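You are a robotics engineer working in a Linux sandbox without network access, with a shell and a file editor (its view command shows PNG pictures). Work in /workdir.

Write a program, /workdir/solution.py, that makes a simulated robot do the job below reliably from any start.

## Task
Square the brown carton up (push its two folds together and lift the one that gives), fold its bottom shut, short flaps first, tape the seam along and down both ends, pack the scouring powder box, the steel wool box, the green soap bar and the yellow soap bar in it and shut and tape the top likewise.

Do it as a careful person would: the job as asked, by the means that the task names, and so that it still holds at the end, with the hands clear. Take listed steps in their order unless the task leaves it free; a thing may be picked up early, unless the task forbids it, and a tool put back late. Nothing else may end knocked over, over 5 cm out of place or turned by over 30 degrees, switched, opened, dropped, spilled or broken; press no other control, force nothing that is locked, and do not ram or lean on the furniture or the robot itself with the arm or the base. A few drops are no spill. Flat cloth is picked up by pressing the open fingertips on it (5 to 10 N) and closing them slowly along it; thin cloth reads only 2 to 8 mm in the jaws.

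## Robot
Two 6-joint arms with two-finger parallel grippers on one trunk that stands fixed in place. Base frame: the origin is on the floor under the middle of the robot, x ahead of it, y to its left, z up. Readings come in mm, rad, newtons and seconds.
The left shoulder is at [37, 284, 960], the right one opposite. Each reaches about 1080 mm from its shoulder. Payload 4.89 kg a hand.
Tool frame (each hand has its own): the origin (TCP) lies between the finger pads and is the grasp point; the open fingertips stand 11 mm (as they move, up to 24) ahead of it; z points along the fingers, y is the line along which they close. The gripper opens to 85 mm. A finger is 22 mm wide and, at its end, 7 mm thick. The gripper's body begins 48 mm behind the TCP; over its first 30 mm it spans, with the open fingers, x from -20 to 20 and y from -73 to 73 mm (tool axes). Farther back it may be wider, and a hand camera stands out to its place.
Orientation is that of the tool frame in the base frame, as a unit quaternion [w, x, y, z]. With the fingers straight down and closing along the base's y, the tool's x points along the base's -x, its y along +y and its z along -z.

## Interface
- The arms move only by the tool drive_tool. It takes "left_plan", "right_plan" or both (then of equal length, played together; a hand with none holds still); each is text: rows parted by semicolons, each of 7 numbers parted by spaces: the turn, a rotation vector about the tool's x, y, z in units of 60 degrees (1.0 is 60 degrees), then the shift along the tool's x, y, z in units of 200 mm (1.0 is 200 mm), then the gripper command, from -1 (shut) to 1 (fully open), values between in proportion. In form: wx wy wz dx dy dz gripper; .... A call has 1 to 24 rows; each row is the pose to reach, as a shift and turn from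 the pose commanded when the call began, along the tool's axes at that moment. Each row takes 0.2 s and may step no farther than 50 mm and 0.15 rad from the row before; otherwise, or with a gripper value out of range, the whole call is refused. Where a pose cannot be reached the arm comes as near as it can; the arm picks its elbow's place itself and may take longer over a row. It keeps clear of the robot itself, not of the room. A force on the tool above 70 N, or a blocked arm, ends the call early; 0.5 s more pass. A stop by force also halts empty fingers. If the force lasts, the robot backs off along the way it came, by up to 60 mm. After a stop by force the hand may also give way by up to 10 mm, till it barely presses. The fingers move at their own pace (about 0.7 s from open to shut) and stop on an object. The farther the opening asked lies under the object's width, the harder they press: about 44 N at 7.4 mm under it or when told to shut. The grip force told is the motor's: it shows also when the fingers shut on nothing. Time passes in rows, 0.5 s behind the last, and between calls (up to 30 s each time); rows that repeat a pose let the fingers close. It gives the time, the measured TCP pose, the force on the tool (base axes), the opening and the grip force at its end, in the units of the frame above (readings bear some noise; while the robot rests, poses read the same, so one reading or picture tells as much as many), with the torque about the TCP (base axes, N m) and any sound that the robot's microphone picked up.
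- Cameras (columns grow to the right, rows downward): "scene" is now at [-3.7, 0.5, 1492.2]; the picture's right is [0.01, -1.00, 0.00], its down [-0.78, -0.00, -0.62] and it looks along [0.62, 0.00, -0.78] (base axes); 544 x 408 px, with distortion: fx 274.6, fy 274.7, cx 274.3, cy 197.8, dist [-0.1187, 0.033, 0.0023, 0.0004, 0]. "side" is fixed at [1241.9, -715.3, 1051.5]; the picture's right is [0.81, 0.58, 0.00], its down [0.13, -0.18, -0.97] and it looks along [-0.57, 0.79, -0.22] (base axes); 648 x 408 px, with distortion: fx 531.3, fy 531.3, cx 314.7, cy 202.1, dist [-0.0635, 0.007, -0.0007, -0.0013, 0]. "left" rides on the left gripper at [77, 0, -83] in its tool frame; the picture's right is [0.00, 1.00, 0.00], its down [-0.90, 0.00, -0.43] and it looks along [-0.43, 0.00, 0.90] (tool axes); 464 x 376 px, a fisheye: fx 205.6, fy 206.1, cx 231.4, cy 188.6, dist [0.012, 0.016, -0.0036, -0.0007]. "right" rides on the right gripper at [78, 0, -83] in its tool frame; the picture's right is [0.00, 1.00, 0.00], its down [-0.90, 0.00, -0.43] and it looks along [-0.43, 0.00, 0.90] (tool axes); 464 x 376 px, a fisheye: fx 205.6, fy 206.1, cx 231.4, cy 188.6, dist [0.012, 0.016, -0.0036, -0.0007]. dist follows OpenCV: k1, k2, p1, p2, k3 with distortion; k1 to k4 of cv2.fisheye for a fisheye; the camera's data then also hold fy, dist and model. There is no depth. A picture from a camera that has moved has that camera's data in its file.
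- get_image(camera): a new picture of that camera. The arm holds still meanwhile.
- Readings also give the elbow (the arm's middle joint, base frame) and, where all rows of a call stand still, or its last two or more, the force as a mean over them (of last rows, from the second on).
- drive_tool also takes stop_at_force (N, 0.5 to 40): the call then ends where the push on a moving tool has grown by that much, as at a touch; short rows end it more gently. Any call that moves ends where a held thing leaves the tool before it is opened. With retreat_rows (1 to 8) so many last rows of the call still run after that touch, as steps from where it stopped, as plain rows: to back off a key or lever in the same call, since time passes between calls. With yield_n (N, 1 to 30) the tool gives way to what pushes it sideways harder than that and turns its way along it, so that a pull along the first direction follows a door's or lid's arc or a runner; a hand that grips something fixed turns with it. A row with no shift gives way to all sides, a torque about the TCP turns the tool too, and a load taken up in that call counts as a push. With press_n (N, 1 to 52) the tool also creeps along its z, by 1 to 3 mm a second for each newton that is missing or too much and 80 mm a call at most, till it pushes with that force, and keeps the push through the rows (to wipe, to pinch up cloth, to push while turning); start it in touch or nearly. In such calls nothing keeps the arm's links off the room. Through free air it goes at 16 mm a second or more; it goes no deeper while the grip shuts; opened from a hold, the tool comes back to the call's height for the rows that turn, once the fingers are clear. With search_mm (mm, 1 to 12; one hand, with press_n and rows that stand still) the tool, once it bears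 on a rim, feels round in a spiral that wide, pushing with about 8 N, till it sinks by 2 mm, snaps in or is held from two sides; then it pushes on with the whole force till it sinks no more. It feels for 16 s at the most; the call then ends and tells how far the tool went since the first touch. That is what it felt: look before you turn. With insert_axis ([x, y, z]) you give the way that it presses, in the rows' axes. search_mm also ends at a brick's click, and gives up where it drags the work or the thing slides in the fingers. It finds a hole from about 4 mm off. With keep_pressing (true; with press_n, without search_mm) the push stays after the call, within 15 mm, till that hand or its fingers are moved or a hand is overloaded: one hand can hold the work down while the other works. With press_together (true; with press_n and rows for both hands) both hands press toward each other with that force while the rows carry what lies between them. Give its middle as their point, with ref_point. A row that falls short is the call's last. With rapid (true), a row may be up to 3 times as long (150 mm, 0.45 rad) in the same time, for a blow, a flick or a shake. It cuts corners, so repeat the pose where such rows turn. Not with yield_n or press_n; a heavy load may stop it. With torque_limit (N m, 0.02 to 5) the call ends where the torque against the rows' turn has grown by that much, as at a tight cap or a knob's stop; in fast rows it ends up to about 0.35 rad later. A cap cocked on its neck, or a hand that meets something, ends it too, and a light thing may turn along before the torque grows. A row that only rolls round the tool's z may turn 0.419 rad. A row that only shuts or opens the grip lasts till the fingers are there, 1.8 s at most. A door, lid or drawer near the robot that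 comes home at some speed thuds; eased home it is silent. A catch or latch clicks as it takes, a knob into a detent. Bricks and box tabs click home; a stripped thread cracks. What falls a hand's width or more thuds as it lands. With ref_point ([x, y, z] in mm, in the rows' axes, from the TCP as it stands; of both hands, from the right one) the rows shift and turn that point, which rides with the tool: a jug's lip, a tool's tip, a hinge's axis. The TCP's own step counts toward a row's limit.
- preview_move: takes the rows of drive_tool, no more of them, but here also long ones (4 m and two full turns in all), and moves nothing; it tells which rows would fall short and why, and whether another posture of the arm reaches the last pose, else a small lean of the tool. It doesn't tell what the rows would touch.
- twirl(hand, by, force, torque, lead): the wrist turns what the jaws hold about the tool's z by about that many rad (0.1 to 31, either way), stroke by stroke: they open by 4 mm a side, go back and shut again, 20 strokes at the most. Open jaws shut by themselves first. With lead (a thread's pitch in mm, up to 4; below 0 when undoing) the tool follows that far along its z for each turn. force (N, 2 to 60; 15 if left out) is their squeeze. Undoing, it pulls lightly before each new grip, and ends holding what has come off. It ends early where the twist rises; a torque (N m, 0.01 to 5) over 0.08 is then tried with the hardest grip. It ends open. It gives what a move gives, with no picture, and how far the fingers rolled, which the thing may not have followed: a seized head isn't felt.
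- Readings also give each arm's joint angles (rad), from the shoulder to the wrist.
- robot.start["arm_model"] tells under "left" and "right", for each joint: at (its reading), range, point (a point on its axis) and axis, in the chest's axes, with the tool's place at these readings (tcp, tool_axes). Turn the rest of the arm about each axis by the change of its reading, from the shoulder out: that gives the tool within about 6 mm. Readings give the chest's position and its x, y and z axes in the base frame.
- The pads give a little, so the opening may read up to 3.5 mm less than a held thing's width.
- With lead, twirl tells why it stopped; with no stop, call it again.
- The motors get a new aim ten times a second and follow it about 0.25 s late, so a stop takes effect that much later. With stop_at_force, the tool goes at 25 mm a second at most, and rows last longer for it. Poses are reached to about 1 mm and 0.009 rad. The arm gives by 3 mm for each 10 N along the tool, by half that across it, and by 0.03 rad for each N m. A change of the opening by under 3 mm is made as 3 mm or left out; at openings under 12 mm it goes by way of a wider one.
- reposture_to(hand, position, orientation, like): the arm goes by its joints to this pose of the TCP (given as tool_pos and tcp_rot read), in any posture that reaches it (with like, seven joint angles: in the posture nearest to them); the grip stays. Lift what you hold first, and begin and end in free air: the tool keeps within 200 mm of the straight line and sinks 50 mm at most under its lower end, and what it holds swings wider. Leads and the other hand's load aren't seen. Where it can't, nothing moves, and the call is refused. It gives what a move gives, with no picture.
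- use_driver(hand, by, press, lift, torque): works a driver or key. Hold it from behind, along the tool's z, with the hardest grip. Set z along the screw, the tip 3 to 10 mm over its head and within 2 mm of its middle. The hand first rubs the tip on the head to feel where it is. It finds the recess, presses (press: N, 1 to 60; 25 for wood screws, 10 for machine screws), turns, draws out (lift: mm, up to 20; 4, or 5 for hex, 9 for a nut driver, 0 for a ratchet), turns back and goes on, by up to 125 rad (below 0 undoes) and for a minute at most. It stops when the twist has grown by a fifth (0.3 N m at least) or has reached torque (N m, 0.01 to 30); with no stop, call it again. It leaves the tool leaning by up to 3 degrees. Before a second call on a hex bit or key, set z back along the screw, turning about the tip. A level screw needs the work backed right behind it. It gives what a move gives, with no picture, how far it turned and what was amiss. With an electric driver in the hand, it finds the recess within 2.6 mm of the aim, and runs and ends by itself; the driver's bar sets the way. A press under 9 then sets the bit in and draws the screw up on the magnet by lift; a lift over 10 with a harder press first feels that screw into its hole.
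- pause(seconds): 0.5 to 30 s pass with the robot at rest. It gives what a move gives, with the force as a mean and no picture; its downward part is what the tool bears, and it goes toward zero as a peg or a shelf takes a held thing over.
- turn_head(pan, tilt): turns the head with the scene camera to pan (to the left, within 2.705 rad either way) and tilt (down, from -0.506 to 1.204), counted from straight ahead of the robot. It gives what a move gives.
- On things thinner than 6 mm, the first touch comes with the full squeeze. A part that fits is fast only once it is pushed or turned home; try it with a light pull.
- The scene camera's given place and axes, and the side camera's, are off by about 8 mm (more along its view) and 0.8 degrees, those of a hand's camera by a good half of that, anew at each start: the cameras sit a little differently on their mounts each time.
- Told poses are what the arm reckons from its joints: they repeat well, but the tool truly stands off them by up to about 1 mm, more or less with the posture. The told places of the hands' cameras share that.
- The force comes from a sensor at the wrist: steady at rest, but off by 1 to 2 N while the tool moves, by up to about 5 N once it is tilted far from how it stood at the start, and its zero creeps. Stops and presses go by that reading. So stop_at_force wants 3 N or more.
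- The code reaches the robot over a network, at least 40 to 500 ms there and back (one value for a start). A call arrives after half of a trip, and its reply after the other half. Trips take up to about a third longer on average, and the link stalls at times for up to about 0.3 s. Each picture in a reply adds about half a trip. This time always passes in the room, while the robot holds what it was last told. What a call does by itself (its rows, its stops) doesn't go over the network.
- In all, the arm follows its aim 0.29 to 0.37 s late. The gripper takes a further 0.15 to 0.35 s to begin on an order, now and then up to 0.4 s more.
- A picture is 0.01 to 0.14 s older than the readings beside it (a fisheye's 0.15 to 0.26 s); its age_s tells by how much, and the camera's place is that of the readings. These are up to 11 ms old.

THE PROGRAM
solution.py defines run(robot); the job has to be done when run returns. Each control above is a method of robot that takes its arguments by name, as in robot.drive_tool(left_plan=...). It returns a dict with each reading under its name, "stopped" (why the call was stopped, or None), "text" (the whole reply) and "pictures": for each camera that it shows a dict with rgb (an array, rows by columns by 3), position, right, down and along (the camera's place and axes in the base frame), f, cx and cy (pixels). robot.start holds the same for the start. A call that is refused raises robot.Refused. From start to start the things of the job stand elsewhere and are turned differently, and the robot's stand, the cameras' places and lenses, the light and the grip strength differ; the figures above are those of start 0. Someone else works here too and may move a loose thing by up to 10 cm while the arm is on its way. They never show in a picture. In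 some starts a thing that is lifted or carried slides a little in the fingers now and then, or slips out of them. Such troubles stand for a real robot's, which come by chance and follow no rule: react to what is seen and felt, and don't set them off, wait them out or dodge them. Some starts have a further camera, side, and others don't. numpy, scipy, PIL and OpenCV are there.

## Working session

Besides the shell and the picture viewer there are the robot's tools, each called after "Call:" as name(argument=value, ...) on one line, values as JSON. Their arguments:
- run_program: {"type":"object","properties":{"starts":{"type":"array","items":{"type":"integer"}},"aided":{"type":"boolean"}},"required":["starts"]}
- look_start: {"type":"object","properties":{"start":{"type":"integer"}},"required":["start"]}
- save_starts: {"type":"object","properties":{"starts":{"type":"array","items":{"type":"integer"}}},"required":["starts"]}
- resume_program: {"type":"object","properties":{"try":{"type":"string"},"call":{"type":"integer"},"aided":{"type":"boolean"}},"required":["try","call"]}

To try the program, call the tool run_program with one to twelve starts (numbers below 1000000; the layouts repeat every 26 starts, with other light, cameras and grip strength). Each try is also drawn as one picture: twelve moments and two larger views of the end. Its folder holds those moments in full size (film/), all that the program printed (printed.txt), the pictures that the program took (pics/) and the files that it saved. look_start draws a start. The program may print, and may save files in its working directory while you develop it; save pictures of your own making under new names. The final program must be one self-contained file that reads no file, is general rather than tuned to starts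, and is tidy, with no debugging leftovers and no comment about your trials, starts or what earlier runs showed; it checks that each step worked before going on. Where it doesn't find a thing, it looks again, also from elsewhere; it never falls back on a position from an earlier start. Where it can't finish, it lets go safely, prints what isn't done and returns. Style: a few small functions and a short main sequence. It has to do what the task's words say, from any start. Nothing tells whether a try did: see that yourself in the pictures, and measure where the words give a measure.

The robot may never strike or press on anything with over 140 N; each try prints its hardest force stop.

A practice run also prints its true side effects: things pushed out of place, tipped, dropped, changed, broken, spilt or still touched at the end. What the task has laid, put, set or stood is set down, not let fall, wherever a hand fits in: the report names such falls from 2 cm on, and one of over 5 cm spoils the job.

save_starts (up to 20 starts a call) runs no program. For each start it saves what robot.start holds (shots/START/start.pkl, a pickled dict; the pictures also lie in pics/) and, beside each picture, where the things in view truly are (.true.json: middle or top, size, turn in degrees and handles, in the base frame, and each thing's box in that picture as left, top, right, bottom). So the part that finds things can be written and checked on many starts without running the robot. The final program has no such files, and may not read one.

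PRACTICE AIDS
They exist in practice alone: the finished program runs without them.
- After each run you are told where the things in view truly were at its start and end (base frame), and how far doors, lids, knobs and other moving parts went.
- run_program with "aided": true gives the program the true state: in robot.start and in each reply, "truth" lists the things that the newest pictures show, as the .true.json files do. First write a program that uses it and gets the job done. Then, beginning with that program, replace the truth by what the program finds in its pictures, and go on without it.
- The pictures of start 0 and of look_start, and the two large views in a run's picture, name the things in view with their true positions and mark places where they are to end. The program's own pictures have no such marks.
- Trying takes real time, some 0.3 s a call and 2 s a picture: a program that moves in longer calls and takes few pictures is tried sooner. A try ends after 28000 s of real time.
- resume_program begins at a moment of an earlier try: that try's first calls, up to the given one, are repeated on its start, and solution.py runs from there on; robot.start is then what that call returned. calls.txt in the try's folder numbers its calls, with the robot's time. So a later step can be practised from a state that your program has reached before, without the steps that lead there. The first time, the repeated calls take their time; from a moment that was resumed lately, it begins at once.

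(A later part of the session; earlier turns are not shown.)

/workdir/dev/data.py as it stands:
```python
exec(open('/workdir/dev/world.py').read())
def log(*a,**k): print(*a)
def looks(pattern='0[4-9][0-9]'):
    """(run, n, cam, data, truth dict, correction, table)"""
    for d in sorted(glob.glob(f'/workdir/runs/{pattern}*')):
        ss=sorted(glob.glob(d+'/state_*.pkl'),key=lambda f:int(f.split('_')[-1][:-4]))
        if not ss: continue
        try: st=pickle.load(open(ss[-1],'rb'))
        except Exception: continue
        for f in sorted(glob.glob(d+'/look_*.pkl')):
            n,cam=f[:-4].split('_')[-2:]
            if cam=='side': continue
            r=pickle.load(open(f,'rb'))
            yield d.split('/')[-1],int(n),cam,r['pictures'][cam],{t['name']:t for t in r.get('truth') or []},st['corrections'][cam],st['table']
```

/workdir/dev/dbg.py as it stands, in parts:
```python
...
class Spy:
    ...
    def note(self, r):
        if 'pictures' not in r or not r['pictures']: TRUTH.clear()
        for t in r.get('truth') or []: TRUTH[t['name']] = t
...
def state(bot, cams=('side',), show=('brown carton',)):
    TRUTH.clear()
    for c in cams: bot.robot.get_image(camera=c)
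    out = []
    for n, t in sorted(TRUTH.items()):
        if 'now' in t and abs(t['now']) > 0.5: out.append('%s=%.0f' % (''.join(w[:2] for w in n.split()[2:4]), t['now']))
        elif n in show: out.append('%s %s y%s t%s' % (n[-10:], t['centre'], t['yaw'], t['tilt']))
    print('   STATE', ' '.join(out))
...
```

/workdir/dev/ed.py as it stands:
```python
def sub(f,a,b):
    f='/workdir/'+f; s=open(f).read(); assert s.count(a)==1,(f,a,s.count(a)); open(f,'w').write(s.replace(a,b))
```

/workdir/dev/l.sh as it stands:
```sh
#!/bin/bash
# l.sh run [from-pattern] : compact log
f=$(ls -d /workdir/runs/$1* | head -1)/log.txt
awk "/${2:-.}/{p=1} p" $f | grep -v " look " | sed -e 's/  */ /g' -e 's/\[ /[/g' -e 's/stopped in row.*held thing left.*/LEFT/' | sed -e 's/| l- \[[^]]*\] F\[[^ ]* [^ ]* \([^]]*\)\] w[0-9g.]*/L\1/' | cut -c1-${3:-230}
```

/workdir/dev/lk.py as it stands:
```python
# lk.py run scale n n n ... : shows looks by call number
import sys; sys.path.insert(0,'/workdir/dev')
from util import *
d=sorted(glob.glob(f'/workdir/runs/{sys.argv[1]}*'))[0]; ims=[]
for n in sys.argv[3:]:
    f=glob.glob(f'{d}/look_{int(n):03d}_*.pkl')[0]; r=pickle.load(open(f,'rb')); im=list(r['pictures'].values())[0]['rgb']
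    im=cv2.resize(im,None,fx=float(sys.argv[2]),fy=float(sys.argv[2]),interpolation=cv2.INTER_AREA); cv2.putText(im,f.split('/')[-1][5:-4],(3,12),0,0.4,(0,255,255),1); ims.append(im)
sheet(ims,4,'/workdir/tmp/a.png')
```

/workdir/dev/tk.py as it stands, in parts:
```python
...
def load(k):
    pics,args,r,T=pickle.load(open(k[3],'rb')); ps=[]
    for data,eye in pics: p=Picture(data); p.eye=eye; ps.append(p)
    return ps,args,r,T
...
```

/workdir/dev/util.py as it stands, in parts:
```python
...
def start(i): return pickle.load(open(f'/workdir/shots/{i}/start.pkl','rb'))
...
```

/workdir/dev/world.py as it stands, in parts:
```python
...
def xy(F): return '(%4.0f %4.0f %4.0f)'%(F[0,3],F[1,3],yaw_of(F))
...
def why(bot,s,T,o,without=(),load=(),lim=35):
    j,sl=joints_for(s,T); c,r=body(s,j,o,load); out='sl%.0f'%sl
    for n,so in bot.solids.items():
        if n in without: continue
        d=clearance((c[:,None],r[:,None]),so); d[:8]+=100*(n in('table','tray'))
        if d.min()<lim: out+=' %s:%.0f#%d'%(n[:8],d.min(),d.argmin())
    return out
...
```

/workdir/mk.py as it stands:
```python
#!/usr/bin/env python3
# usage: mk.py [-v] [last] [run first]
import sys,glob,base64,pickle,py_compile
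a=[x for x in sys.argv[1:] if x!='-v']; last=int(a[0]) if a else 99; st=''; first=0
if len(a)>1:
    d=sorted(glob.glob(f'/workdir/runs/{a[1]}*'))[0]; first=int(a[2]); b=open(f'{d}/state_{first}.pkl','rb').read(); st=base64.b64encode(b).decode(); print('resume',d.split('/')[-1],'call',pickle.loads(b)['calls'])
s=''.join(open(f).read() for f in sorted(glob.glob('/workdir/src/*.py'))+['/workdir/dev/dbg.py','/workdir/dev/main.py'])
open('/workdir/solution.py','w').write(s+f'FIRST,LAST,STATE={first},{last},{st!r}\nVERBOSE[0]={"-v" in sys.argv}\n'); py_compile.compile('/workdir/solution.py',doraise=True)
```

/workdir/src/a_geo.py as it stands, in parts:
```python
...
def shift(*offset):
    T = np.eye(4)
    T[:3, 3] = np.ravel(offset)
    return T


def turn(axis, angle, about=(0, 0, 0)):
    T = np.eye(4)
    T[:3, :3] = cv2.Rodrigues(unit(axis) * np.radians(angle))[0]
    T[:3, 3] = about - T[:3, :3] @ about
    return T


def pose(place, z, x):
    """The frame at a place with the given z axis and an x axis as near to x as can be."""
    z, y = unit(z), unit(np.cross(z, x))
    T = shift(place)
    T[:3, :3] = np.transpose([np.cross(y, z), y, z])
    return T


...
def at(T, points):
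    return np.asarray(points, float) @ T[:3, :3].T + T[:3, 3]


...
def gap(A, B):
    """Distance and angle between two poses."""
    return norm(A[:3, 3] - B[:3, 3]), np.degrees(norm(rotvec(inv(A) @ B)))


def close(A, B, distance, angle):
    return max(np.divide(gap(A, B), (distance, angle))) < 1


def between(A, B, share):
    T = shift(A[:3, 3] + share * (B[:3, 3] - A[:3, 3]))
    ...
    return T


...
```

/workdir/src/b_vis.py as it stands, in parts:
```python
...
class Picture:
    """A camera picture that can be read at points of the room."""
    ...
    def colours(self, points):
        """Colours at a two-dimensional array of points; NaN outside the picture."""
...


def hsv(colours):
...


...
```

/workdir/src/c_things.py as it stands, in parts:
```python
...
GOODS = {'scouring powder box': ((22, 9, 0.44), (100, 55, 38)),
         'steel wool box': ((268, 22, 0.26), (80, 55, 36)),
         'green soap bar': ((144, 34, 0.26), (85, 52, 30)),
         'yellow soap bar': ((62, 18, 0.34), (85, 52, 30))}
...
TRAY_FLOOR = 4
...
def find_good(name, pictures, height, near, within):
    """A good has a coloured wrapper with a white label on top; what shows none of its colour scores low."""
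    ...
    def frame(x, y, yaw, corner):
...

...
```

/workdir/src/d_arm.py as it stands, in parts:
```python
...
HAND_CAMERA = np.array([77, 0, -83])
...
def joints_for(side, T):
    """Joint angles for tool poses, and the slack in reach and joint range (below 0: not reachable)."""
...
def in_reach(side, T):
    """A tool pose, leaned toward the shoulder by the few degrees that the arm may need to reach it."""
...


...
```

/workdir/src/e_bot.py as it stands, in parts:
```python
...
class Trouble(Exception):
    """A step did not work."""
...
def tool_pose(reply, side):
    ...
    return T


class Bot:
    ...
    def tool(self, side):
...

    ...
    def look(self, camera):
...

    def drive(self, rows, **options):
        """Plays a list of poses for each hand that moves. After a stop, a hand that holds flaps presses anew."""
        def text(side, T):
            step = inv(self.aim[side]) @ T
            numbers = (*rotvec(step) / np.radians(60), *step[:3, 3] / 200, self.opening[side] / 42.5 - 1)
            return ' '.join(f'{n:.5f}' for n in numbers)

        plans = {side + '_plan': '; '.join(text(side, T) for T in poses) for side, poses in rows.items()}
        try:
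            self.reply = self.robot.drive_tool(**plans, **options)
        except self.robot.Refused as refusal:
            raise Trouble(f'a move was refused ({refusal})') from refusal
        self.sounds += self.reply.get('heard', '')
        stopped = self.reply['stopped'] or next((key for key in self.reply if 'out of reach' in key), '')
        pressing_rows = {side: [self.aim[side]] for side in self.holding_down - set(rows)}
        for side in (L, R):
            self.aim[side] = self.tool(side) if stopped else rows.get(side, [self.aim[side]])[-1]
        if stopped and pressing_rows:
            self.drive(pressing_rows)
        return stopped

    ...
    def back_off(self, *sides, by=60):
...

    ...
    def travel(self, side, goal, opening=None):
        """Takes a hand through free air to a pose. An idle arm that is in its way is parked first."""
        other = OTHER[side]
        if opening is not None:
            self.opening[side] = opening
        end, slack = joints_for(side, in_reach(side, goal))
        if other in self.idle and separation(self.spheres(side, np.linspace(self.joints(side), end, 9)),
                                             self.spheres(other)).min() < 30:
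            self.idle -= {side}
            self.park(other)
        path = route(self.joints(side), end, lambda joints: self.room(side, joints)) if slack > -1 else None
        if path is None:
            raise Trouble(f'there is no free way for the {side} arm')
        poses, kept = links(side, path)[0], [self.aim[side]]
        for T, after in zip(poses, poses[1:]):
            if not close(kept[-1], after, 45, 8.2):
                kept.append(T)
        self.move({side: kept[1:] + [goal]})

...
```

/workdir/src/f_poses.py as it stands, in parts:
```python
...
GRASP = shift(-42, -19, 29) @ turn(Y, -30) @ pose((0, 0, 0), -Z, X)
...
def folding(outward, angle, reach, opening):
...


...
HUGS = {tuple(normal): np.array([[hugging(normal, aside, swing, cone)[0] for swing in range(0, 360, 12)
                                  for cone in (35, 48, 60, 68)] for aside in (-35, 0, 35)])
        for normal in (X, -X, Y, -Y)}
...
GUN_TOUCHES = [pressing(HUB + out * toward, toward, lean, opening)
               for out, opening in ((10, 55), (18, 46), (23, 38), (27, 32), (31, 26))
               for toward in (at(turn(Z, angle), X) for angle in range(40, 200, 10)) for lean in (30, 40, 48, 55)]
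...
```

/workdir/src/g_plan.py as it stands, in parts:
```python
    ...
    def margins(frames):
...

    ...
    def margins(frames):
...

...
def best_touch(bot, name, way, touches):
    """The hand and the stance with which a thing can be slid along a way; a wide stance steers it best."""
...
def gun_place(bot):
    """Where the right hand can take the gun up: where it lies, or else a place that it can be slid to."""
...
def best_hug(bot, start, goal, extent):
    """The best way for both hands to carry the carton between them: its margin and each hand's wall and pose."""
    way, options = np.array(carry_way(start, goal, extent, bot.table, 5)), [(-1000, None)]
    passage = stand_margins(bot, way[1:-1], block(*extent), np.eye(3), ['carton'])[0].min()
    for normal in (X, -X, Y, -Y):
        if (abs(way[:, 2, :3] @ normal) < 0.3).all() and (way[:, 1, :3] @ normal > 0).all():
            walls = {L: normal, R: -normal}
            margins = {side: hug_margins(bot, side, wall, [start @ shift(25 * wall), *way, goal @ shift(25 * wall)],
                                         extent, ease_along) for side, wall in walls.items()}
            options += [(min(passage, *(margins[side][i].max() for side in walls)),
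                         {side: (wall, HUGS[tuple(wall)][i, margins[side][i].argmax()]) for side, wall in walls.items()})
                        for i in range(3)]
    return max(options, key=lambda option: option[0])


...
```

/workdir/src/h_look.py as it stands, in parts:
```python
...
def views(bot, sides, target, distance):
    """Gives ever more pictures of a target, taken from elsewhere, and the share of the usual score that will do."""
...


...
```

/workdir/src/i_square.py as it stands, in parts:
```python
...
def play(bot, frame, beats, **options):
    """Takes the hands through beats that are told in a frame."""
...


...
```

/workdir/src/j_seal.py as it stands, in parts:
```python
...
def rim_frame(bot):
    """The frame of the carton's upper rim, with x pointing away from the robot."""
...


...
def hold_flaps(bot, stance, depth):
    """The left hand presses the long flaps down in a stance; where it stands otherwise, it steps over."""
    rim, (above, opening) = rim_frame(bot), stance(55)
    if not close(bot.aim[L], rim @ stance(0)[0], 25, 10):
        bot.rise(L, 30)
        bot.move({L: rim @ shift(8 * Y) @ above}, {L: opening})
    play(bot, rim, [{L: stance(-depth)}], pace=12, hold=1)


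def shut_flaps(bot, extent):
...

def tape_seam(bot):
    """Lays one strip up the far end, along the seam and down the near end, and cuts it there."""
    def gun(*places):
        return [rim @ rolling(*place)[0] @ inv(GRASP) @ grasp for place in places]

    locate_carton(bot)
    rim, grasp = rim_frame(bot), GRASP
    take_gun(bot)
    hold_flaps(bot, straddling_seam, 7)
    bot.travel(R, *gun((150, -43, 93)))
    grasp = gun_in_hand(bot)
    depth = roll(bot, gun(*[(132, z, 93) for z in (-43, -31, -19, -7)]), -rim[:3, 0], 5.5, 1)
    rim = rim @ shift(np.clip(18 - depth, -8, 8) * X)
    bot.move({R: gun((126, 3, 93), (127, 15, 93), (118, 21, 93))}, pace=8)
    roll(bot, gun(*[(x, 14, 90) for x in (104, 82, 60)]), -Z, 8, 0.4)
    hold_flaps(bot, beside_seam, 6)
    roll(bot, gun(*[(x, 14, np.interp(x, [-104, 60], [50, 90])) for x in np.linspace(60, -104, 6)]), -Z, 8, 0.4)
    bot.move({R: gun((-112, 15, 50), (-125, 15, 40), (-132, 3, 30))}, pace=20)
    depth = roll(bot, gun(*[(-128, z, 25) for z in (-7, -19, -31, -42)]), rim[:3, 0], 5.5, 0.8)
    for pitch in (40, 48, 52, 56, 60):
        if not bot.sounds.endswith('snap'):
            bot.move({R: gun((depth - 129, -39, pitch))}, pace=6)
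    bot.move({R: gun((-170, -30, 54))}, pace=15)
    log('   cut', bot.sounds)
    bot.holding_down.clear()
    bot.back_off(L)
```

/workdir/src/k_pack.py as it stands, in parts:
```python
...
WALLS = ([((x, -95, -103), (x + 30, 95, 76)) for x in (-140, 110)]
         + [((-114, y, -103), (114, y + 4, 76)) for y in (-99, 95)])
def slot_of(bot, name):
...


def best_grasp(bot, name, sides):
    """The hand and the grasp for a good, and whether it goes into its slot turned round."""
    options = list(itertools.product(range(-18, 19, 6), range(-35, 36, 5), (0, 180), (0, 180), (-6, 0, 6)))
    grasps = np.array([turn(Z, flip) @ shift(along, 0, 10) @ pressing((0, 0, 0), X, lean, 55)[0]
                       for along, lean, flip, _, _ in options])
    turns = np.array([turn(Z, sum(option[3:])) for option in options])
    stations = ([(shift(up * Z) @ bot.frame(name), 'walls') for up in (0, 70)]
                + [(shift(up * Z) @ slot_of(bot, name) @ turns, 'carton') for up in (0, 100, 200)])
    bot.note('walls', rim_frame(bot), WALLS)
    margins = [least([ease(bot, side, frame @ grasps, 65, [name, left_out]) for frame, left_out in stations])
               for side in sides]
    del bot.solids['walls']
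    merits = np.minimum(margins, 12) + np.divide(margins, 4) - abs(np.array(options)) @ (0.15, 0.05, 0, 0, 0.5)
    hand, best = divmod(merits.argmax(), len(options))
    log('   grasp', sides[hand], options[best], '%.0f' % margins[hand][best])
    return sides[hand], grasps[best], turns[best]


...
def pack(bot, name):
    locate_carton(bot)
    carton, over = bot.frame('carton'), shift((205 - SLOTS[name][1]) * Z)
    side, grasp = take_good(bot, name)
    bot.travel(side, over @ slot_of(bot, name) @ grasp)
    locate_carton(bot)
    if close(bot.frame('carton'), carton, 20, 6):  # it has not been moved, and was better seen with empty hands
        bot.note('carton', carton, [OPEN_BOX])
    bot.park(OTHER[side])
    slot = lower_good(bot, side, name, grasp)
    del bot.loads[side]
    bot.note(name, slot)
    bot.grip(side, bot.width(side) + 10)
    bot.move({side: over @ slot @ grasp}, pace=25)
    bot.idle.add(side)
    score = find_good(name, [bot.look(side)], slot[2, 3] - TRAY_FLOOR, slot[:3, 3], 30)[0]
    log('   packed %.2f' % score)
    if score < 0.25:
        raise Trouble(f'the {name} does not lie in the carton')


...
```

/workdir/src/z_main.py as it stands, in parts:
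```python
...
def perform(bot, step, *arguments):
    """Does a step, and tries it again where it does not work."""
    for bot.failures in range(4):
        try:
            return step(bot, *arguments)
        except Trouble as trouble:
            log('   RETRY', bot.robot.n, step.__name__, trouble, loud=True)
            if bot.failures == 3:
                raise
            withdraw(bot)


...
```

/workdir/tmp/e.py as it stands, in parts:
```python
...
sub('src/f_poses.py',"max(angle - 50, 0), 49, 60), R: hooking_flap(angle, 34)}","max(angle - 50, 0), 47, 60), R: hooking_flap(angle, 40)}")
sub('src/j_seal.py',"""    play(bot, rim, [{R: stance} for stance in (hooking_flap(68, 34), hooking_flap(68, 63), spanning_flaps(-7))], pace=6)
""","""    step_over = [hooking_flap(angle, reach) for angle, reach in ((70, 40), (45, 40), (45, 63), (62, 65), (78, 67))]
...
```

Call:
resume_program(try="062_start23", call=382, aided=true)

```text
start 23: the program ran to its end; ended at 1219 s after 82 calls; force stops 0; side effects: none; picture: runs/063_start23/film.png
truly, at the start (base frame, mm): scouring powder box middle [341.0, 90.0, 761.0], turned 6.0 degrees; brown carton inside top [679.0, -70.0, 816.0], turned 14.0 degrees; steel wool box middle [440.0, 103.0, 760.0], turned 10.0 degrees; green soap bar middle [356.0, -33.0, 757.0], turned 9.0 degrees; yellow soap bar middle [455.0, -20.0, 757.0], turned 4.0 degrees; brown carton left top flap middle [614.0, 47.0, 746.0], turned to 0.0 degrees (shut 90.0, open 0.0); brown carton front top flap middle [647.0, 59.0, 740.0], turned to 0.0 degrees (shut 90.0, open 0.0); carton leaflet middle [811.0, 392.0, 870.0], turned -3.0 degrees; brown carton back top flap middle [793.0, 95.0, 749.0], turned to 0.0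 degrees (shut 90.0, open 0.0); brown carton left wall middle [635.0, -35.0, 746.0], turned to 2.0 degrees (shut 90.0, open 0.0); brown carton left bottom flap middle [655.0, -118.0, 746.0], turned to 0.0 degrees (shut 90.0, open 0.0); brown carton front bottom flap middle [690.0, -113.0, 740.0], turned to 0.0 degrees (shut 90.0, open 0.0); brown carton back wall middle [814.0, 9.0, 749.0], turned to 178.0 degrees (shut 90.0, open 0.0); checked towel middle [430.0, 417.0, 763.0], its own corners [[337.0, 451.0, 739.0], [440.0, 408.0, 739.0], [535.0, 382.0, 739.0], [398.0, 500.0, 739.0]], 23% lying open; blue tray middle [398.0, 35.0, 744.0], turned 7.0 degrees; brown carton right wall middle [848.0, 18.0, 742.0], turned to 2.0 degrees (shut 90.0, open 0.0)
truly, at the end (base frame, mm): brown carton middle [739.0, 36.0, 790.0], turned -20.0 degrees; scouring powder box middle [759.0, -51.0, 764.0], turned -109.0 degrees; brown carton inside top [713.0, -36.0, 746.0], turned -20.0 degrees; steel wool box middle [667.0, -16.0, 763.0], turned -112.0 degrees; green soap bar middle [761.0, -57.0, 798.0], turned 69.0 degrees; yellow soap bar middle [669.0, -22.0, 796.0], turned -111.0 degrees; checked towel middle [430.0, 417.0, 763.0], its own corners [[337.0, 451.0, 739.0], [440.0, 408.0, 739.0], [535.0, 382.0, 739.0], [398.0, 500.0, 739.0]], 23% lying open
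truly, parts that move: brown carton left top flap turns from 90 (shut) to 0 (open) degrees: 0 at the start, 0 to 96.9 on the way, 90 at the end; brown carton front top flap turns from 90 (shut) to 0 (open) degrees: 0 at the start, -1.4 to 90.4 on the way, 90.3 at the end; brown carton back top flap turns from 90 (shut) to 0 (open) degrees: 0 at the start, -0.1 to 90.3 on the way, 90.2 at the end; brown carton left wall turns from 90 (shut) to 0 (open) degrees: 2 at the start, 2 to 135 on the way, 88.7 at the end; brown carton left bottom flap turns from 90 (shut) to 0 (open) degrees: 0 at the start, 0 to 92.8 on the way, 89.7 at the end; brown carton front bottom flap turns from 90 (shut) to 0 (open) degrees: 0 at the start, -0.4 to 90.4 on the way, 90 at the end; brown carton back wall turns from 90 (shut) to 0 (open) degrees: 178 at the start, 45 to 178 on the way, 91.3 at the end; brown carton right wall turns from 90 (shut) to 0 (open) degrees: 2 at the start, 2 to 135 on the way, 88.7 at the end
ALL DONE t=1219
```

```bash
cd /workdir && cat > tmp/t3.py <<'E'
exec(open('/workdir/dev/data.py').read())
for run in ['062_start21','058_start6']:
  bot=state(run,2); G=state(run,3).gun_home; print(xy(G))
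  for d in (-2,0,2,4,6,10,15,20):
    bot.note('gun',shift(d,0,0)@G)
    goal=gun_place(bot); way = [between(bot.frame('gun'), goal, share) for share in np.linspace(0, 1, 5)]
    side,(touch,op)=best_touch(bot,'gun',way,GUN_TOUCHES)
    print(d,xy(goal),side,op,[ '%.0f/%.0f'%(joints_for(side,T)[1],joints_for(side,in_reach(side,T))[1]) for T in (shift(u*Z)@way[0]@touch for u in (15,0,-20))],why(bot,side,way[0]@touch,op,['gun']), 'lean %.0f'%np.degrees(np.arccos(-touch[2,2])))
E
python3 tmp/t3.py; grep -h "out of reach" runs/0[56]*/log.txt | cut -c1-260 | head
```

```text
(1101  -61   78)
-2 (1010 -149   40) right 46 ['0/0', '-2/-2', '-4/-4'] sl-2 table:30#16 lean 55
0 (1010 -150   40) right 46 ['-2/-2', '-3/-3', '-6/-6'] sl-3 table:31#16 lean 55
2 (1069  -72   78) right 38 ['2/2', '1/1', '-2/-2'] sl1 table:31#16 lean 55
4 (1071  -72   78) right 38 ['1/1', '-1/0', '-4/-4'] sl-1 table:31#16 lean 55
6 (1073  -72   78) right 38 ['-1/0', '-3/-3', '-6/-6'] sl-3 table:31#16 lean 55
10 (1077  -72   78) right 32 ['-0/0', '-2/-2', '-5/-5'] sl-2 table:32#16 lean 55
15 (1082  -72   78) right 26 ['-1/0', '-2/-2', '-5/-5'] sl-2 table:32#16 lean 55
20 (1087  -72   78) right 26 ['-5/-5', '-7/-7', '-9/-9'] sl-7 table:32#16 lean 55
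#51 t=131 | l1 [1068   52  816] F[-0.9 -0.8  1.8] w55 touch  left hand out of reach, a: row 1 (row 1: joint 3 at its end (1 is at the shoulder); short by 10.0 mm and 0.0 rad)
#109 t=343 | l3 [688 -58 971] F[ 2.3  2.3 -1. ] w40   left hand out of reach, a: row 1 (row 1: the arm can't take that pose from this posture; short by 0.0 mm and 0.07 rad)
#56 t=126 | r1 [1066  -33  807] F[ 1.8  4.  -1. ] w46 touch  right hand out of reach, : row 1 (row 1: joint 3 at its end (1 is at the shoulder); short by 12.0 mm and 0.0 rad)Traceback (most recent call last):
  File "/workdir/tmp/t3.py", line 3, in <module>
    bot=state(run,2); G=state(run,3).gun_home; print(xy(G))
  File "<string>", line 37, in state
IndexError: list index out of range
```

```bash
cd /workdir && python3 - <<'E'
exec(open('dev/ed.py').read())
sub('src/e_bot.py','''        stopped = self.reply['stopped'] or next((key for key in self.reply if 'out of reach' in key), '')
''','''        stopped = self.reply['stopped'] or ''
        arrived = all(close(self.tool(side), poses[-1], 10, 5) for side, poses in rows.items())
        if not stopped and not arrived and any('out of reach' in key for key in self.reply):
            stopped = 'a pose is out of reach'
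''')
sub('src/e_bot.py',"if slack > -1 else None","if slack > -8 else None")
E
grep -l "slipped" runs/*/log.txt; dev/l.sh 055_start47 . 170 | grep -B8 -A14 "slipped" | head -60
```

```text
runs/046_start0/log.txt
runs/055_start41/log.txt
runs/062_start22/log.txt
```

```bash
cd /workdir && dev/l.sh 055_start47 "STEP [78]" 170 | head -60 | tail -48;  dev/l.sh 055_start41 . 170 | grep -B6 -A4 "slipped" | head -30; ls runs/055_start47*/film
```

```text
#139 t=410 L12.2 | r10 [908 -48 998] F[0.7 -1. 0.4] w85 
 find gun 0.70 (1006 -45 56.6) 
#141 t=416 L11.8 | r7 [1010 -35 833] F[1.5 0.1 1.4] w55 
#142 t=418 L7.6 | r1 [1010 -35 821] F[2. -0.1 1.8] w55 touch 
#143 t=419 | l1 [644 -57 941] F[-0.9 -1.2 17.1] w77g6 
#144 t=420 L16.7 | r1 [1010 -35 821] F[4. 0.1 9. ] w56 
#145 t=422 L16.7 | r9 [966 -140 821] F[3.4 3.3 8.4] w55 
#146 t=423 L16.9 | r1 [965 -142 837] F[1.9 -0.2 0.9] w55 
#147 t=426 L16.8 | r7 [911 -46 1001] F[0.7 -1. 0.7] w85 
 find gun 0.78 (962 -152 61.3) 
#149 t=432 L16.6 | r20 [959 -197 826] F[0.9 0.1 0.6] w50 
 find gun 0.72 (960 -152 61.7) e(-0 3 0.7)
#151 t=433 L16.5 | r1 [957 -197 821] F[1. 0. 0.9] w50 
#152 t=436 L16.  | r2 [957 -197 776] F[0.9 -0.2 0.6] w50 
#153 t=438 L16.5 | r3 [957 -197 777] F[2.2 0.2 2.3] w22g38 
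#154 t=440 L16.2 | r6 [957 -197 825] F[1.1 -0.1 -4. ] w22g38 
#155 t=441 | l3 [633 -58 942] F[6.2 -0.3 22. ] w78g9 
#156 t=449 L20.1 | r24 [876 -147 1063] F[4.6 -0.6 2.8] w22g31 
 in hand 0.05599184 [8.2 -0.1 -0.4]
 RETRY 157 tape_seam the tape gun is not to be seen in the hand
#158 t=451 L8.5 | r1 [874 -152 1065] F[1.7 0.3 1. ] w0g29 LEFT
#159 t=452 | l1 [632 -58 940] F[4.4 -0.1 20.1] w78g8 
#161 t=457 L19.4 | r8 [542 -163 1089] F[0.8 -0.7 0.3] w85 
 carton 0.59 [685. -78. 873.] corner 88.3 89.1 e [3. -2. 0.] babo=90 frbo=90 frto=4 lebo=90 ribo=90
#163 t=464 L19.6 | r10 [877 -61 983] F[0.2 -0.4 0.6] w85 
 find gun 0.00 (1036 -176 0.0) 
#165 t=467 L19.3 | r3 [877 -169 1024] F[1.1 0.7 0.4] w85 
 find gun 0.12 (1073 -171 133.2) 
#167 t=470 L18.9 | r3 [854 -82 1047] F[-0.2 -0.5 0.5] w85 
 find gun 0.14 (1075 -165 130.3) 
 RETRY 168 tape_seam the gun is not to be seen
#170 t=477 L19.3 | r9 [532 -160 1090] F[0.8 -0.8 0.7] w85 
 carton 0.60 [685. -77. 873.] corner 87.8 89.1 e [3. -1. 0.] babo=90 frbo=90 frto=4 lebo=90 ribo=90
#172 t=484 L19.  | r10 [877 -61 983] F[0.2 -0.4 0.5] w85 
 find gun 0.00 (1032 -172 0.0) 
#174 t=486 L19.3 | r3 [877 -170 1024] F[1. 0.3 0.2] w85 
 find gun 0.12 (1069 -169 132.9) 
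#176 t=488 L18.8 | r3 [854 -82 1047] F[0.1 -0.6 0.5] w85 
 find gun 0.14 (1069 -166 131.8) 
 RETRY 177 tape_seam the gun is not to be seen
#179 t=496 L19.2 | r9 [534 -160 1090] F[0.3 -0.6 0.6] w85 
 carton 0.60 [685. -76. 873.] corner 88.0 89.1 e [3. -0. 0.] babo=90 frbo=90 frto=4 lebo=90 ribo=90
#181 t=503 L19.7 | r10 [877 -61 983] F[0. -0.7 0. ] w85 
 find gun 0.00 (1036 -176 0.0) 
#183 t=506 L19.1 | r3 [877 -169 1024] F[1.3 0.5 0.3] w85 
 find gun 0.12 (1071 -171 133.0) 
#185 t=508 L19.1 | r3 [855 -82 1046] F[0.3 -0.6 0.6] w85 
 find gun 0.14 (1071 -170 133.0) 
 find scouring powder box 0.74 (378 219 87.9) e(1 2 -0.1)
 grasp right (0, 15, 180, 0) 9
#248 t=709 | r1 [378 215 822] F[0.5 0.2 1.1] w75 
#249 t=712 | r2 [378 215 776] F[0.1 0.3 1. ] w75 
#250 t=714 | r3 [378 215 776] F[0.9 1.1 1.1] w54g11 
#251 t=716 | r6 [378 216 826] F[0.8 0.2 0.4] w53 LEFT
 RETRY 251 pack the scouring powder box slipped out of the hand
#252 t=718 | l3 [440 330 1090] F[0.8 0.8 -3.3] w85 
#253 t=719 | l1 [429 337 1111] F[0.7 0.8 -3. ] w85 
#254 t=720 | l1 [429 338 1111] F[0.5 1. -2.9] w85 
#255 t=722 | r3 [378 216 826] F[1.1 0.2 0.4] w61 
00_0s.png
01_30s.png
02_68s.png
03_86s.png
04_112s.png
05_140s.png
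06_178s.png
07_243s.png
08_297s.png
09_355s.png
10_449s.png
11_508s.png
```

```bash
cd /workdir && cat > tmp/t4.py <<'E'
exec(open('/workdir/dev/data.py').read())
import re
ims=[]
for d in sorted(glob.glob('/workdir/runs/05[89]*')+glob.glob('/workdir/runs/062*'))[::2]:
    run=d.split('/')[-1]; row=[]
    try: b8,b10=state(run,8),state(run,10)
    except Exception as e: continue
    for b in (b8,b10):
        f=sorted(g for g in glob.glob(d+'/look_*.pkl') if int(g.split('_')[-2])>b.calls)[0]
        cam=f[:-4].split('_')[-1]; p=Picture(pickle.load(open(f,'rb'))['pictures'][cam],b.corrections[cam])
        rim=rim_frame(b10)
        g=[[(max(x,-114),y,min(0,x+114)+2) for x in range(-190,116,2)] for y in range(-80,81,2)]
        row.append(np.nan_to_num(p.colours(at(rim,g))))
    ims.append(np.vstack(row))
ims+=[ims[0]*0]*(-len(ims)%6)
im=np.vstack([np.hstack(ims[i:i+6]) for i in range(0,len(ims),6)])
cv2.imwrite('/workdir/tmp/a.png',cv2.resize((im[...,::-1]*255).astype(np.uint8),None,fx=1.7,fy=1.7))
E
python3 tmp/t4.py
```

```text
(no output)
```

View /workdir/tmp/a.png

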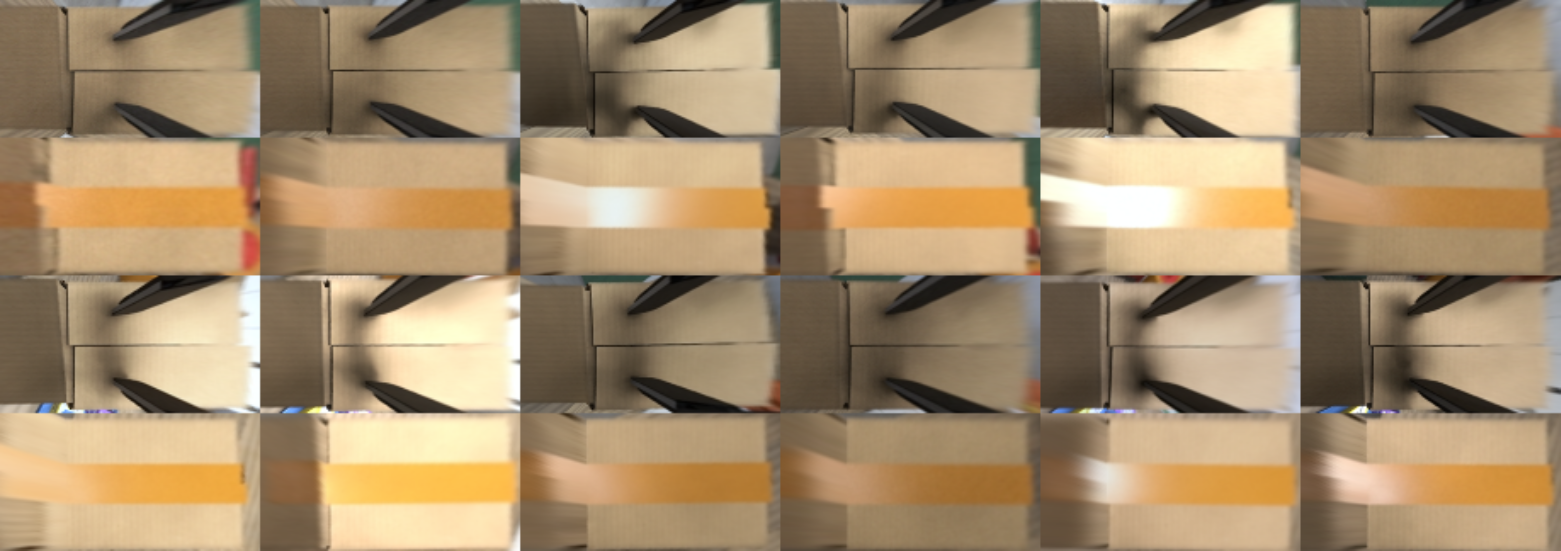

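```bash
cd /workdir && cat > tmp/t4.py <<'E'
exec(open('/workdir/dev/data.py').read())
for d in sorted(glob.glob('/workdir/runs/05[89]*')+glob.glob('/workdir/runs/062*')):
    run=d.split('/')[-1]; row=[]
    try: b8,b10=state(run,8),state(run,10)
    except Exception as e: continue
    for b in (b8,b10):
        f=sorted(g for g in glob.glob(d+'/look_*left.pkl') if int(g.split('_')[-2])>b.calls)[0]
        cam=f[:-4].split('_')[-1]; p=Picture(pickle.load(open(f,'rb'))['pictures'][cam],b.corrections[cam])
        rim=rim_frame(b8)
        c=p.colours(at(rim,[[(x,y,2) for x in range(-95,96,10)] for y in (-38,-12,12,38)]))
        k=norm(np.log((c[1]+c[2]+.02)/(c[0]+c[3]+.02)),axis=-1)
        s=hsv(c)[1]; ds=s[1:3].min(0)-s[[0,3]].max(0)
        l=np.log((c[1]+c[2]+.02)/(c[0]+c[3]+.02)); ch=np.ptp(l,axis=-1)
        row.append(' '.join('%2.0f'%(100*v) for v in ch[::2]))
    print(run[-7:],' | '.join(row))
E
python3 tmp/t4.py
```

```text
_start2  1  4 10  2  0  4  1  1  1  5 | 54 61 66 67 67 70 73 73 76 43
_start3  1  3  3  1  1  1  2  1  1  2 | 10 28 46 56 62 67 69 70 71 71
_start4  1  0  4  1  0  2  2  1  1  2 |  7 14 26 42 50 59 63 66 68 72
_start5  0  1  2  1  1  2  1  0  0  2 | 30 13  7 30 49 59 69 73 77 72
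_start7  1  2  3  0  1  1  1  0  0  1 | 43 34 16  4 25 43 57 65 72 55
_start8  1  2  3  1  0  1  1  1  1  0 | 54 62 68 73 74 77 79 80 81 65
start12  0  3  3  1  1  2  1  1  1  0 | 48 58 65 69 73 76 78 80 81 72
start13  1  1  3  1  2  1  0  0  0  2 | 38 54 63 69 76 77 80 82 83 68
start14  1  1  2  2  4  5  2  0  1  2 | 35 35 33  8 17 37 54 63 70 70
start15  1  3  5  1  0  1  1  1  1  1 | 45 57 65 71 75 78 80 81 84 57
start16  2  2  9  2  2  1  1  1  1  1 | 28 45 54 62 65 63 65 63 64 60
start17  2  3  4  1  0  2  2  1  1  1 | 49 55 58 61 62 65 68 69 72 59
start18  2  2  5  0  2  3  2  1  0  2 | 35 54 67 75 80 85 88 89 92 18
start19  1  3  6  1  2  3  5  4  3  2 | 39 51 59 68 73 75 77 80 81 84
start20  1  0  3  3  6  5  5  4  2  1 | 47 61 71 77 79 83 84 86 86 87
start21  1  3  4  1  1  1  2  0  1  1 | 27 17  3 18 37 51 62 69 71 74
start22  0  2  3  1  1  0  1  0  1  1 | 14 31 48 60 69 75 77 79 80 85
start23  2  2  5  1  0  1  1  0  1  2 |  6  2  3  3 15 31 48 61 68 74
start24  1  2  3  1  2  0  0  1  0  1 | 13 23 38 52 58 65 69 72 72 75
start25  0  1  1  1  2  2  2  1  1  0 | 59 70 76 81 83 88 89 89 90 91
start36  1  8  2  1  3  2  3  1  1  1 | 11 13 38 56 67 75 81 85 89 93
start44  0  1  1  0  1  1  2  1  1  0 | 12 32 51 65 73 79 82 84 90 88
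start45  1  1  2  1  1  1  1  1  0  0 |  8 16 39 58 68 76 79 83 85 90
```

```bash
cd /workdir && sed -i 's/ch=np.ptp(l,axis=-1)/ch=abs(l).max(-1)/; s/row.append(.*/row.append("%.2f %.2f"%((ch>0.1).mean(),ch.min()))/' tmp/t4.py && python3 tmp/t4.py | tr '\n' ';'
```

```text
_start2 0.25 0.01 | 1.00 0.30;_start3 0.20 0.01 | 1.00 0.11;_start4 0.20 0.01 | 1.00 0.11;_start5 0.25 0.01 | 0.90 0.07;_start7 0.30 0.00 | 0.95 0.08;_start8 0.25 0.01 | 1.00 0.35;start12 0.25 0.00 | 1.00 0.32;start13 0.30 0.01 | 1.00 0.31;start14 0.25 0.01 | 0.95 0.04;start15 0.25 0.01 | 1.00 0.38;start16 0.25 0.00 | 0.95 0.07;start17 0.20 0.00 | 1.00 0.31;start18 0.20 0.00 | 0.90 0.03;start19 0.20 0.01 | 1.00 0.39;start20 0.20 0.01 | 1.00 0.47;start21 0.20 0.01 | 0.90 0.09;start22 0.30 0.01 | 1.00 0.13;start23 0.25 0.02 | 0.60 0.06;start24 0.20 0.01 | 1.00 0.13;start25 0.20 0.01 | 1.00 0.53;start36 0.25 0.00 | 0.95 0.08;start44 0.15 0.00 | 0.95 0.09;start45 0.15 0.00 | 1.00 0.10;
```

```bash
cd /workdir && cat dev/tp.py; cat > tmp/t5.py <<'E'
exec(open('/workdir/dev/data.py').read())
for run in ['062_start45','062_start44','062_start36','062_start20','062_start25']:
  for k,name in zip((11,12),GOODS):
    bot=state(run,k)
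    for s in (L,R):
        side,g,tu=best_grasp(bot,name,[s]); bot.note('walls', rim_frame(bot), WALLS)
        print('      ',run,why(bot,side,bot.frame(name)@g,65,[name,'walls'],lim=15),'|',why(bot,side,slot_of(bot,name)@tu@g,65,[name,'carton'],lim=15)); del bot.solids['walls']
E
python3 tmp/t5.py | paste - - | sed 's/  */ /g'; python3 dev/lk.py 062_start45 1.0 235 238
```

```text
exec(open('/workdir/dev/data.py').read())
out=[]
def log(*a,**k): out.append('%s%s %s'%(a[1][0],str(a[2]).replace(' ',''),a[3]))
runs=[d.split('/')[-2] for d in sorted(glob.glob('runs/05*/state_11.pkl'))]
runs={int(r.split('start')[1])%26:r for r in runs}
def packer(i):
    if i in runs: return state(runs[i],11)
    bot,w=world(i); F=squaring_place(bot); del bot.solids['flat carton']; bot.note('carton',F@shift(110,0,79)@LYING,[TUBE])
    bot.note('carton',rested(working_place(bot,103),OPEN_BOX,bot.table),[OPEN_BOX]); return bot
def report(i,lim=20):
    bot=packer(i); print(i,'tray',xy(bot.frame('tray')),'carton',xy(rim_frame(bot)))
    for name in GOODS:
        side,g,t=best_grasp(bot,name,(L,R)); bot.note('walls', rim_frame(bot), WALLS)
        print('  ',out[-1],' | '.join(why(bot,side,F@g,65,[name,lo],lim=lim) for F,lo in [(bot.frame(name),'walls'),(shift(70*Z)@bot.frame(name),'walls')]+[(shift(u*Z)@slot_of(bot,name)@t,'carton') for u in (0,100,200)]))
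        del bot.solids['walls']; bot.note(name,slot_of(bot,name))
 grasp left (6, 15, 180, 0, 0) 1	 062_start45 sl121 | sl63 walls:13#16
 grasp right (-18, -30, 0, 0, 0) -31	 062_start45 sl-9 robot:1#21 carton:-21#22 | sl111 walls:-8#29
 grasp left (12, 5, 180, 180, 6) -6	 062_start45 sl51 | sl23 walls:4#18
 grasp right (0, 20, 180, 180, 0) -9	 062_start45 sl13 carton:2#28 | sl96
 grasp left (12, 15, 180, 0, 0) -4	 062_start44 sl89 | sl57 robot:6#21 walls:7#16
 grasp right (-18, -30, 0, 0, 0) -32	 062_start44 sl-13 robot:14#21 carton:-23#22 | sl119 walls:-6#29
 grasp left (12, 5, 180, 180, 6) -18	 062_start44 sl5 | sl14 robot:8#21 walls:4#18
 grasp right (-18, -20, 0, 180, 0) -13	 062_start44 sl9 carton:1#28 | sl136 walls:3#16
 grasp left (6, 15, 180, 0, 0) -0	 062_start36 sl126 | sl77 robot:7#21 walls:13#16
 grasp right (-18, -25, 0, 0, 0) -14	 062_start36 sl15 robot:6#21 carton:9#22 | sl118 walls:-2#30
 grasp left (18, 5, 180, 180, 6) -2	 062_start36 sl59 | sl23 robot:11#21 walls:10#18
 grasp right (6, 15, 180, 180, 0) 4	 062_start36 sl37 | sl106
 grasp left (12, 15, 180, 0, 0) -6	 062_start20 sl78 | sl47 robot:11#21 walls:7#16
 grasp right (-18, -30, 0, 0, 0) -35	 062_start20 sl-18 robot:15#21 carton:-21#22 | sl99 walls:-9#29
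 grasp left (12, 5, 180, 180, 0) -22	 062_start20 sl4 | sl9 robot:12#21 walls:4#18
 grasp right (6, 20, 180, 180, 0) -11	 062_start20 sl9 carton:2#28 | sl86
 grasp left (6, 20, 180, 0, 0) -8	 062_start25 sl101 | sl54 robot:7#21 walls:1#30
 grasp right (-18, -25, 0, 0, 0) -22	 062_start25 sl-3 carton:-8#22 | sl96 walls:-1#30
 grasp left (6, 10, 180, 0, 0) -24	 062_start25 sl14 | sl113 walls:-21#13
 grasp right (0, 20, 180, 180, 0) -9	 062_start25 sl13 carton:0#28 | sl83
```

View /workdir/tmp/a.png

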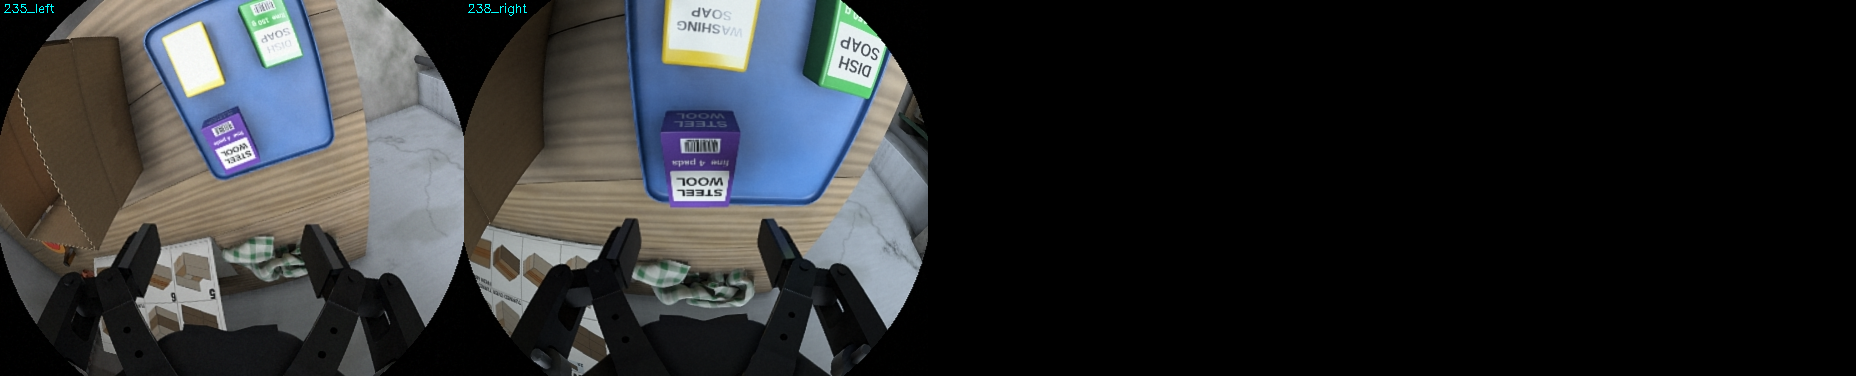

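```bash
cd /workdir && python3 - <<'E'
exec(open('dev/ed.py').read())
import re,glob
for f in glob.glob('src/*.py'):
    s=open(f).read(); open(f,'w').write(re.sub(r'(?m)^ +log\(.*\n','',s))
sub('src/z_main.py','''        except Trouble as trouble:
            if bot.failures''','''        except Trouble:
            if bot.failures''')
sub('src/z_main.py','''        except Trouble as trouble:
            let_go''','''        except Exception as trouble:
            let_go''')
sub('src/k_pack.py','''    hand, best = divmod(merits.argmax(), len(options))
''','''    merits[bot.failures % len(sides)] += 4 * bot.failures  # further tries favour each hand in turn
    hand, best = divmod(merits.argmax(), len(options))
''')
sub('src/k_pack.py','''    score = find_good(name, [bot.look(side)], slot[2, 3] - TRAY_FLOOR, slot[:3, 3], 30)[0]
    if score < 0.25:
''','''    if find_good(name, [bot.look(side)], slot[2, 3] - TRAY_FLOOR, slot[:3, 3], 30)[0] < 0.25:
''')
sub('src/j_seal.py','''def tape_seam(bot):
''','''def check_tape(bot):
    """Looks whether tape, whose colour or gloss differs from the card's beside it, covers the seam."""
    lanes = at(rim_frame(bot), [[(x, y, 2) for x in range(-95, 96, 10)] for y in (-12, 12, -38, 38)])
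    for pictures, share in views(bot, [L], lanes.mean((0, 1)), 300):
        seam, beside = np.stack([picture.colours(lanes) + 0.01 for picture in pictures], 1).reshape(2, 2, -1, 20, 3)
        covered = abs(np.log(seam.sum(0) / beside.sum(0))) > 0.08
        if covered.any((0, 2)).mean() > 0.85 * share:
            return
    raise Trouble('the tape does not cover the seam')


def tape_seam(bot):
''')
sub('src/j_seal.py','''    bot.holding_down.clear()
    bot.back_off(L)
''','''    bot.holding_down.clear()
    bot.back_off(L)
    check_tape(bot)
''')
sub('src/j_seal.py','''    play(bot, rim, [{L: stance(-depth)}], pace=12, hold=1)
''','''    play(bot, rim, [{L: stance(-depth)}], pace=12, hold=1)
    bot.holding_down.add(L)
''')
open('dev/main.py','a').write('''
import sys
def _wrap(name, tell):
    f = globals()[name]
    def g(*a, **k):
        r = f(*a, **k); log('  ', name, tell(r, *a)); return r
    globals()[name] = g
_wrap('roll', lambda r, bot, *a: '%s depth %.1f' % (bot.sounds, r))
_wrap('gun_in_hand', lambda r, *a: np.round(gap(r, GRASP), 1))
_wrap('best_grasp', lambda r, *a: '%s x%.0f lean%.0f' % (r[0], r[1][0, 3], np.degrees(np.arcsin(r[1][0, 2]))))
_wrap('find_good', lambda r, *a: '%.2f' % r[0])
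_wrap('check_tape', lambda r, bot: bot.sounds)
_wrap('lower_good', lambda r, bot, side, name, grasp: '%.1f' % (bot.aim[side] - r @ grasp)[2, 3])
_withdraw = withdraw
def withdraw(bot):
    log('   RETRY', bot.robot.n, sys.exc_info()[1], loud=True); _withdraw(bot)
''')
E
grep -n "log(" src/*.py; awk 'length>120{print FILENAME": "FNR": "$0}' src/*.py; ./mk.py
```

```text
src/b_vis.py:147:    change = np.log((inner + 0.05) / (outer + 0.05))
src/j_seal.py:129:        covered = abs(np.log(seam.sum(0) / beside.sum(0))) > 0.08
src/g_plan.py: 137:                          {side: (wall, HUGS[tuple(wall)][i, margins[side][i].argmax()]) for side, wall in walls.items()})
src/h_look.py: 14:     poses = np.array([pose(target - far * sight, sight, home) @ turn(Y, 13) @ shift(-HAND_CAMERA) for sight, far in sights])
src/h_look.py: 109:         sights = [(Picture(bot.robot.start['pictures'][side]), tool_pose(bot.robot.start, side)), (bot.look(side), bot.tool(side))]
src/j_seal.py: 14:     play(bot, rim, [{side: folding(outward, angle, 55, opening)} for angle in np.linspace(start, 96, 10)], pace=8, hold=2)
src/j_seal.py: 112:             bearable = np.interp(bot.width(R) - width, [0.6, 1.2, 3], [1, 0.7, 0.5])  # less once it pries the jaws apart
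```

```bash
cd /workdir && python3 - <<'E'
exec(open('dev/ed.py').read())
sub('src/g_plan.py','''            options += [(min(passage, *(margins[side][i].max() for side in walls)),
                         {side: (wall, HUGS[tuple(wall)][i, margins[side][i].argmax()]) for side, wall in walls.items()})
                        for i in range(3)]
''','''            for i in range(3):
                hugs = {side: (wall, HUGS[tuple(wall)][i, margins[side][i].argmax()]) for side, wall in walls.items()}
                options.append((min(passage, *(margins[side][i].max() for side in walls)), hugs))
''')
sub('src/h_look.py','''    poses = np.array([pose(target - far * sight, sight, home) @ turn(Y, 13) @ shift(-HAND_CAMERA) for sight, far in sights])
''','''    poses = [pose(target - far * sight, sight, home) for sight, far in sights] @ turn(Y, 13) @ shift(-HAND_CAMERA)
''')
sub('src/h_look.py','''        sights = [(Picture(bot.robot.start['pictures'][side]), tool_pose(bot.robot.start, side)), (bot.look(side), bot.tool(side))]
''','''        sights = [(Picture(bot.robot.start['pictures'][side]), tool_pose(bot.robot.start, side)),
                  (bot.look(side), bot.tool(side))]
''')
sub('src/j_seal.py','''    play(bot, rim, [{side: folding(outward, angle, 55, opening)} for angle in np.linspace(start, 96, 10)], pace=8, hold=2)
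''','''    beats = [{side: folding(outward, angle, 55, opening)} for angle in np.linspace(start, 96, 10)]
    play(bot, rim, beats, pace=8, hold=2)
''')
sub('src/j_seal.py','  # less once it pries the jaws apart','  # less as the jaws get pried')
E
awk 'length>120{print FILENAME": "FNR": "$0}' src/*.py; ./mk.py
```

```text
(no output)
```

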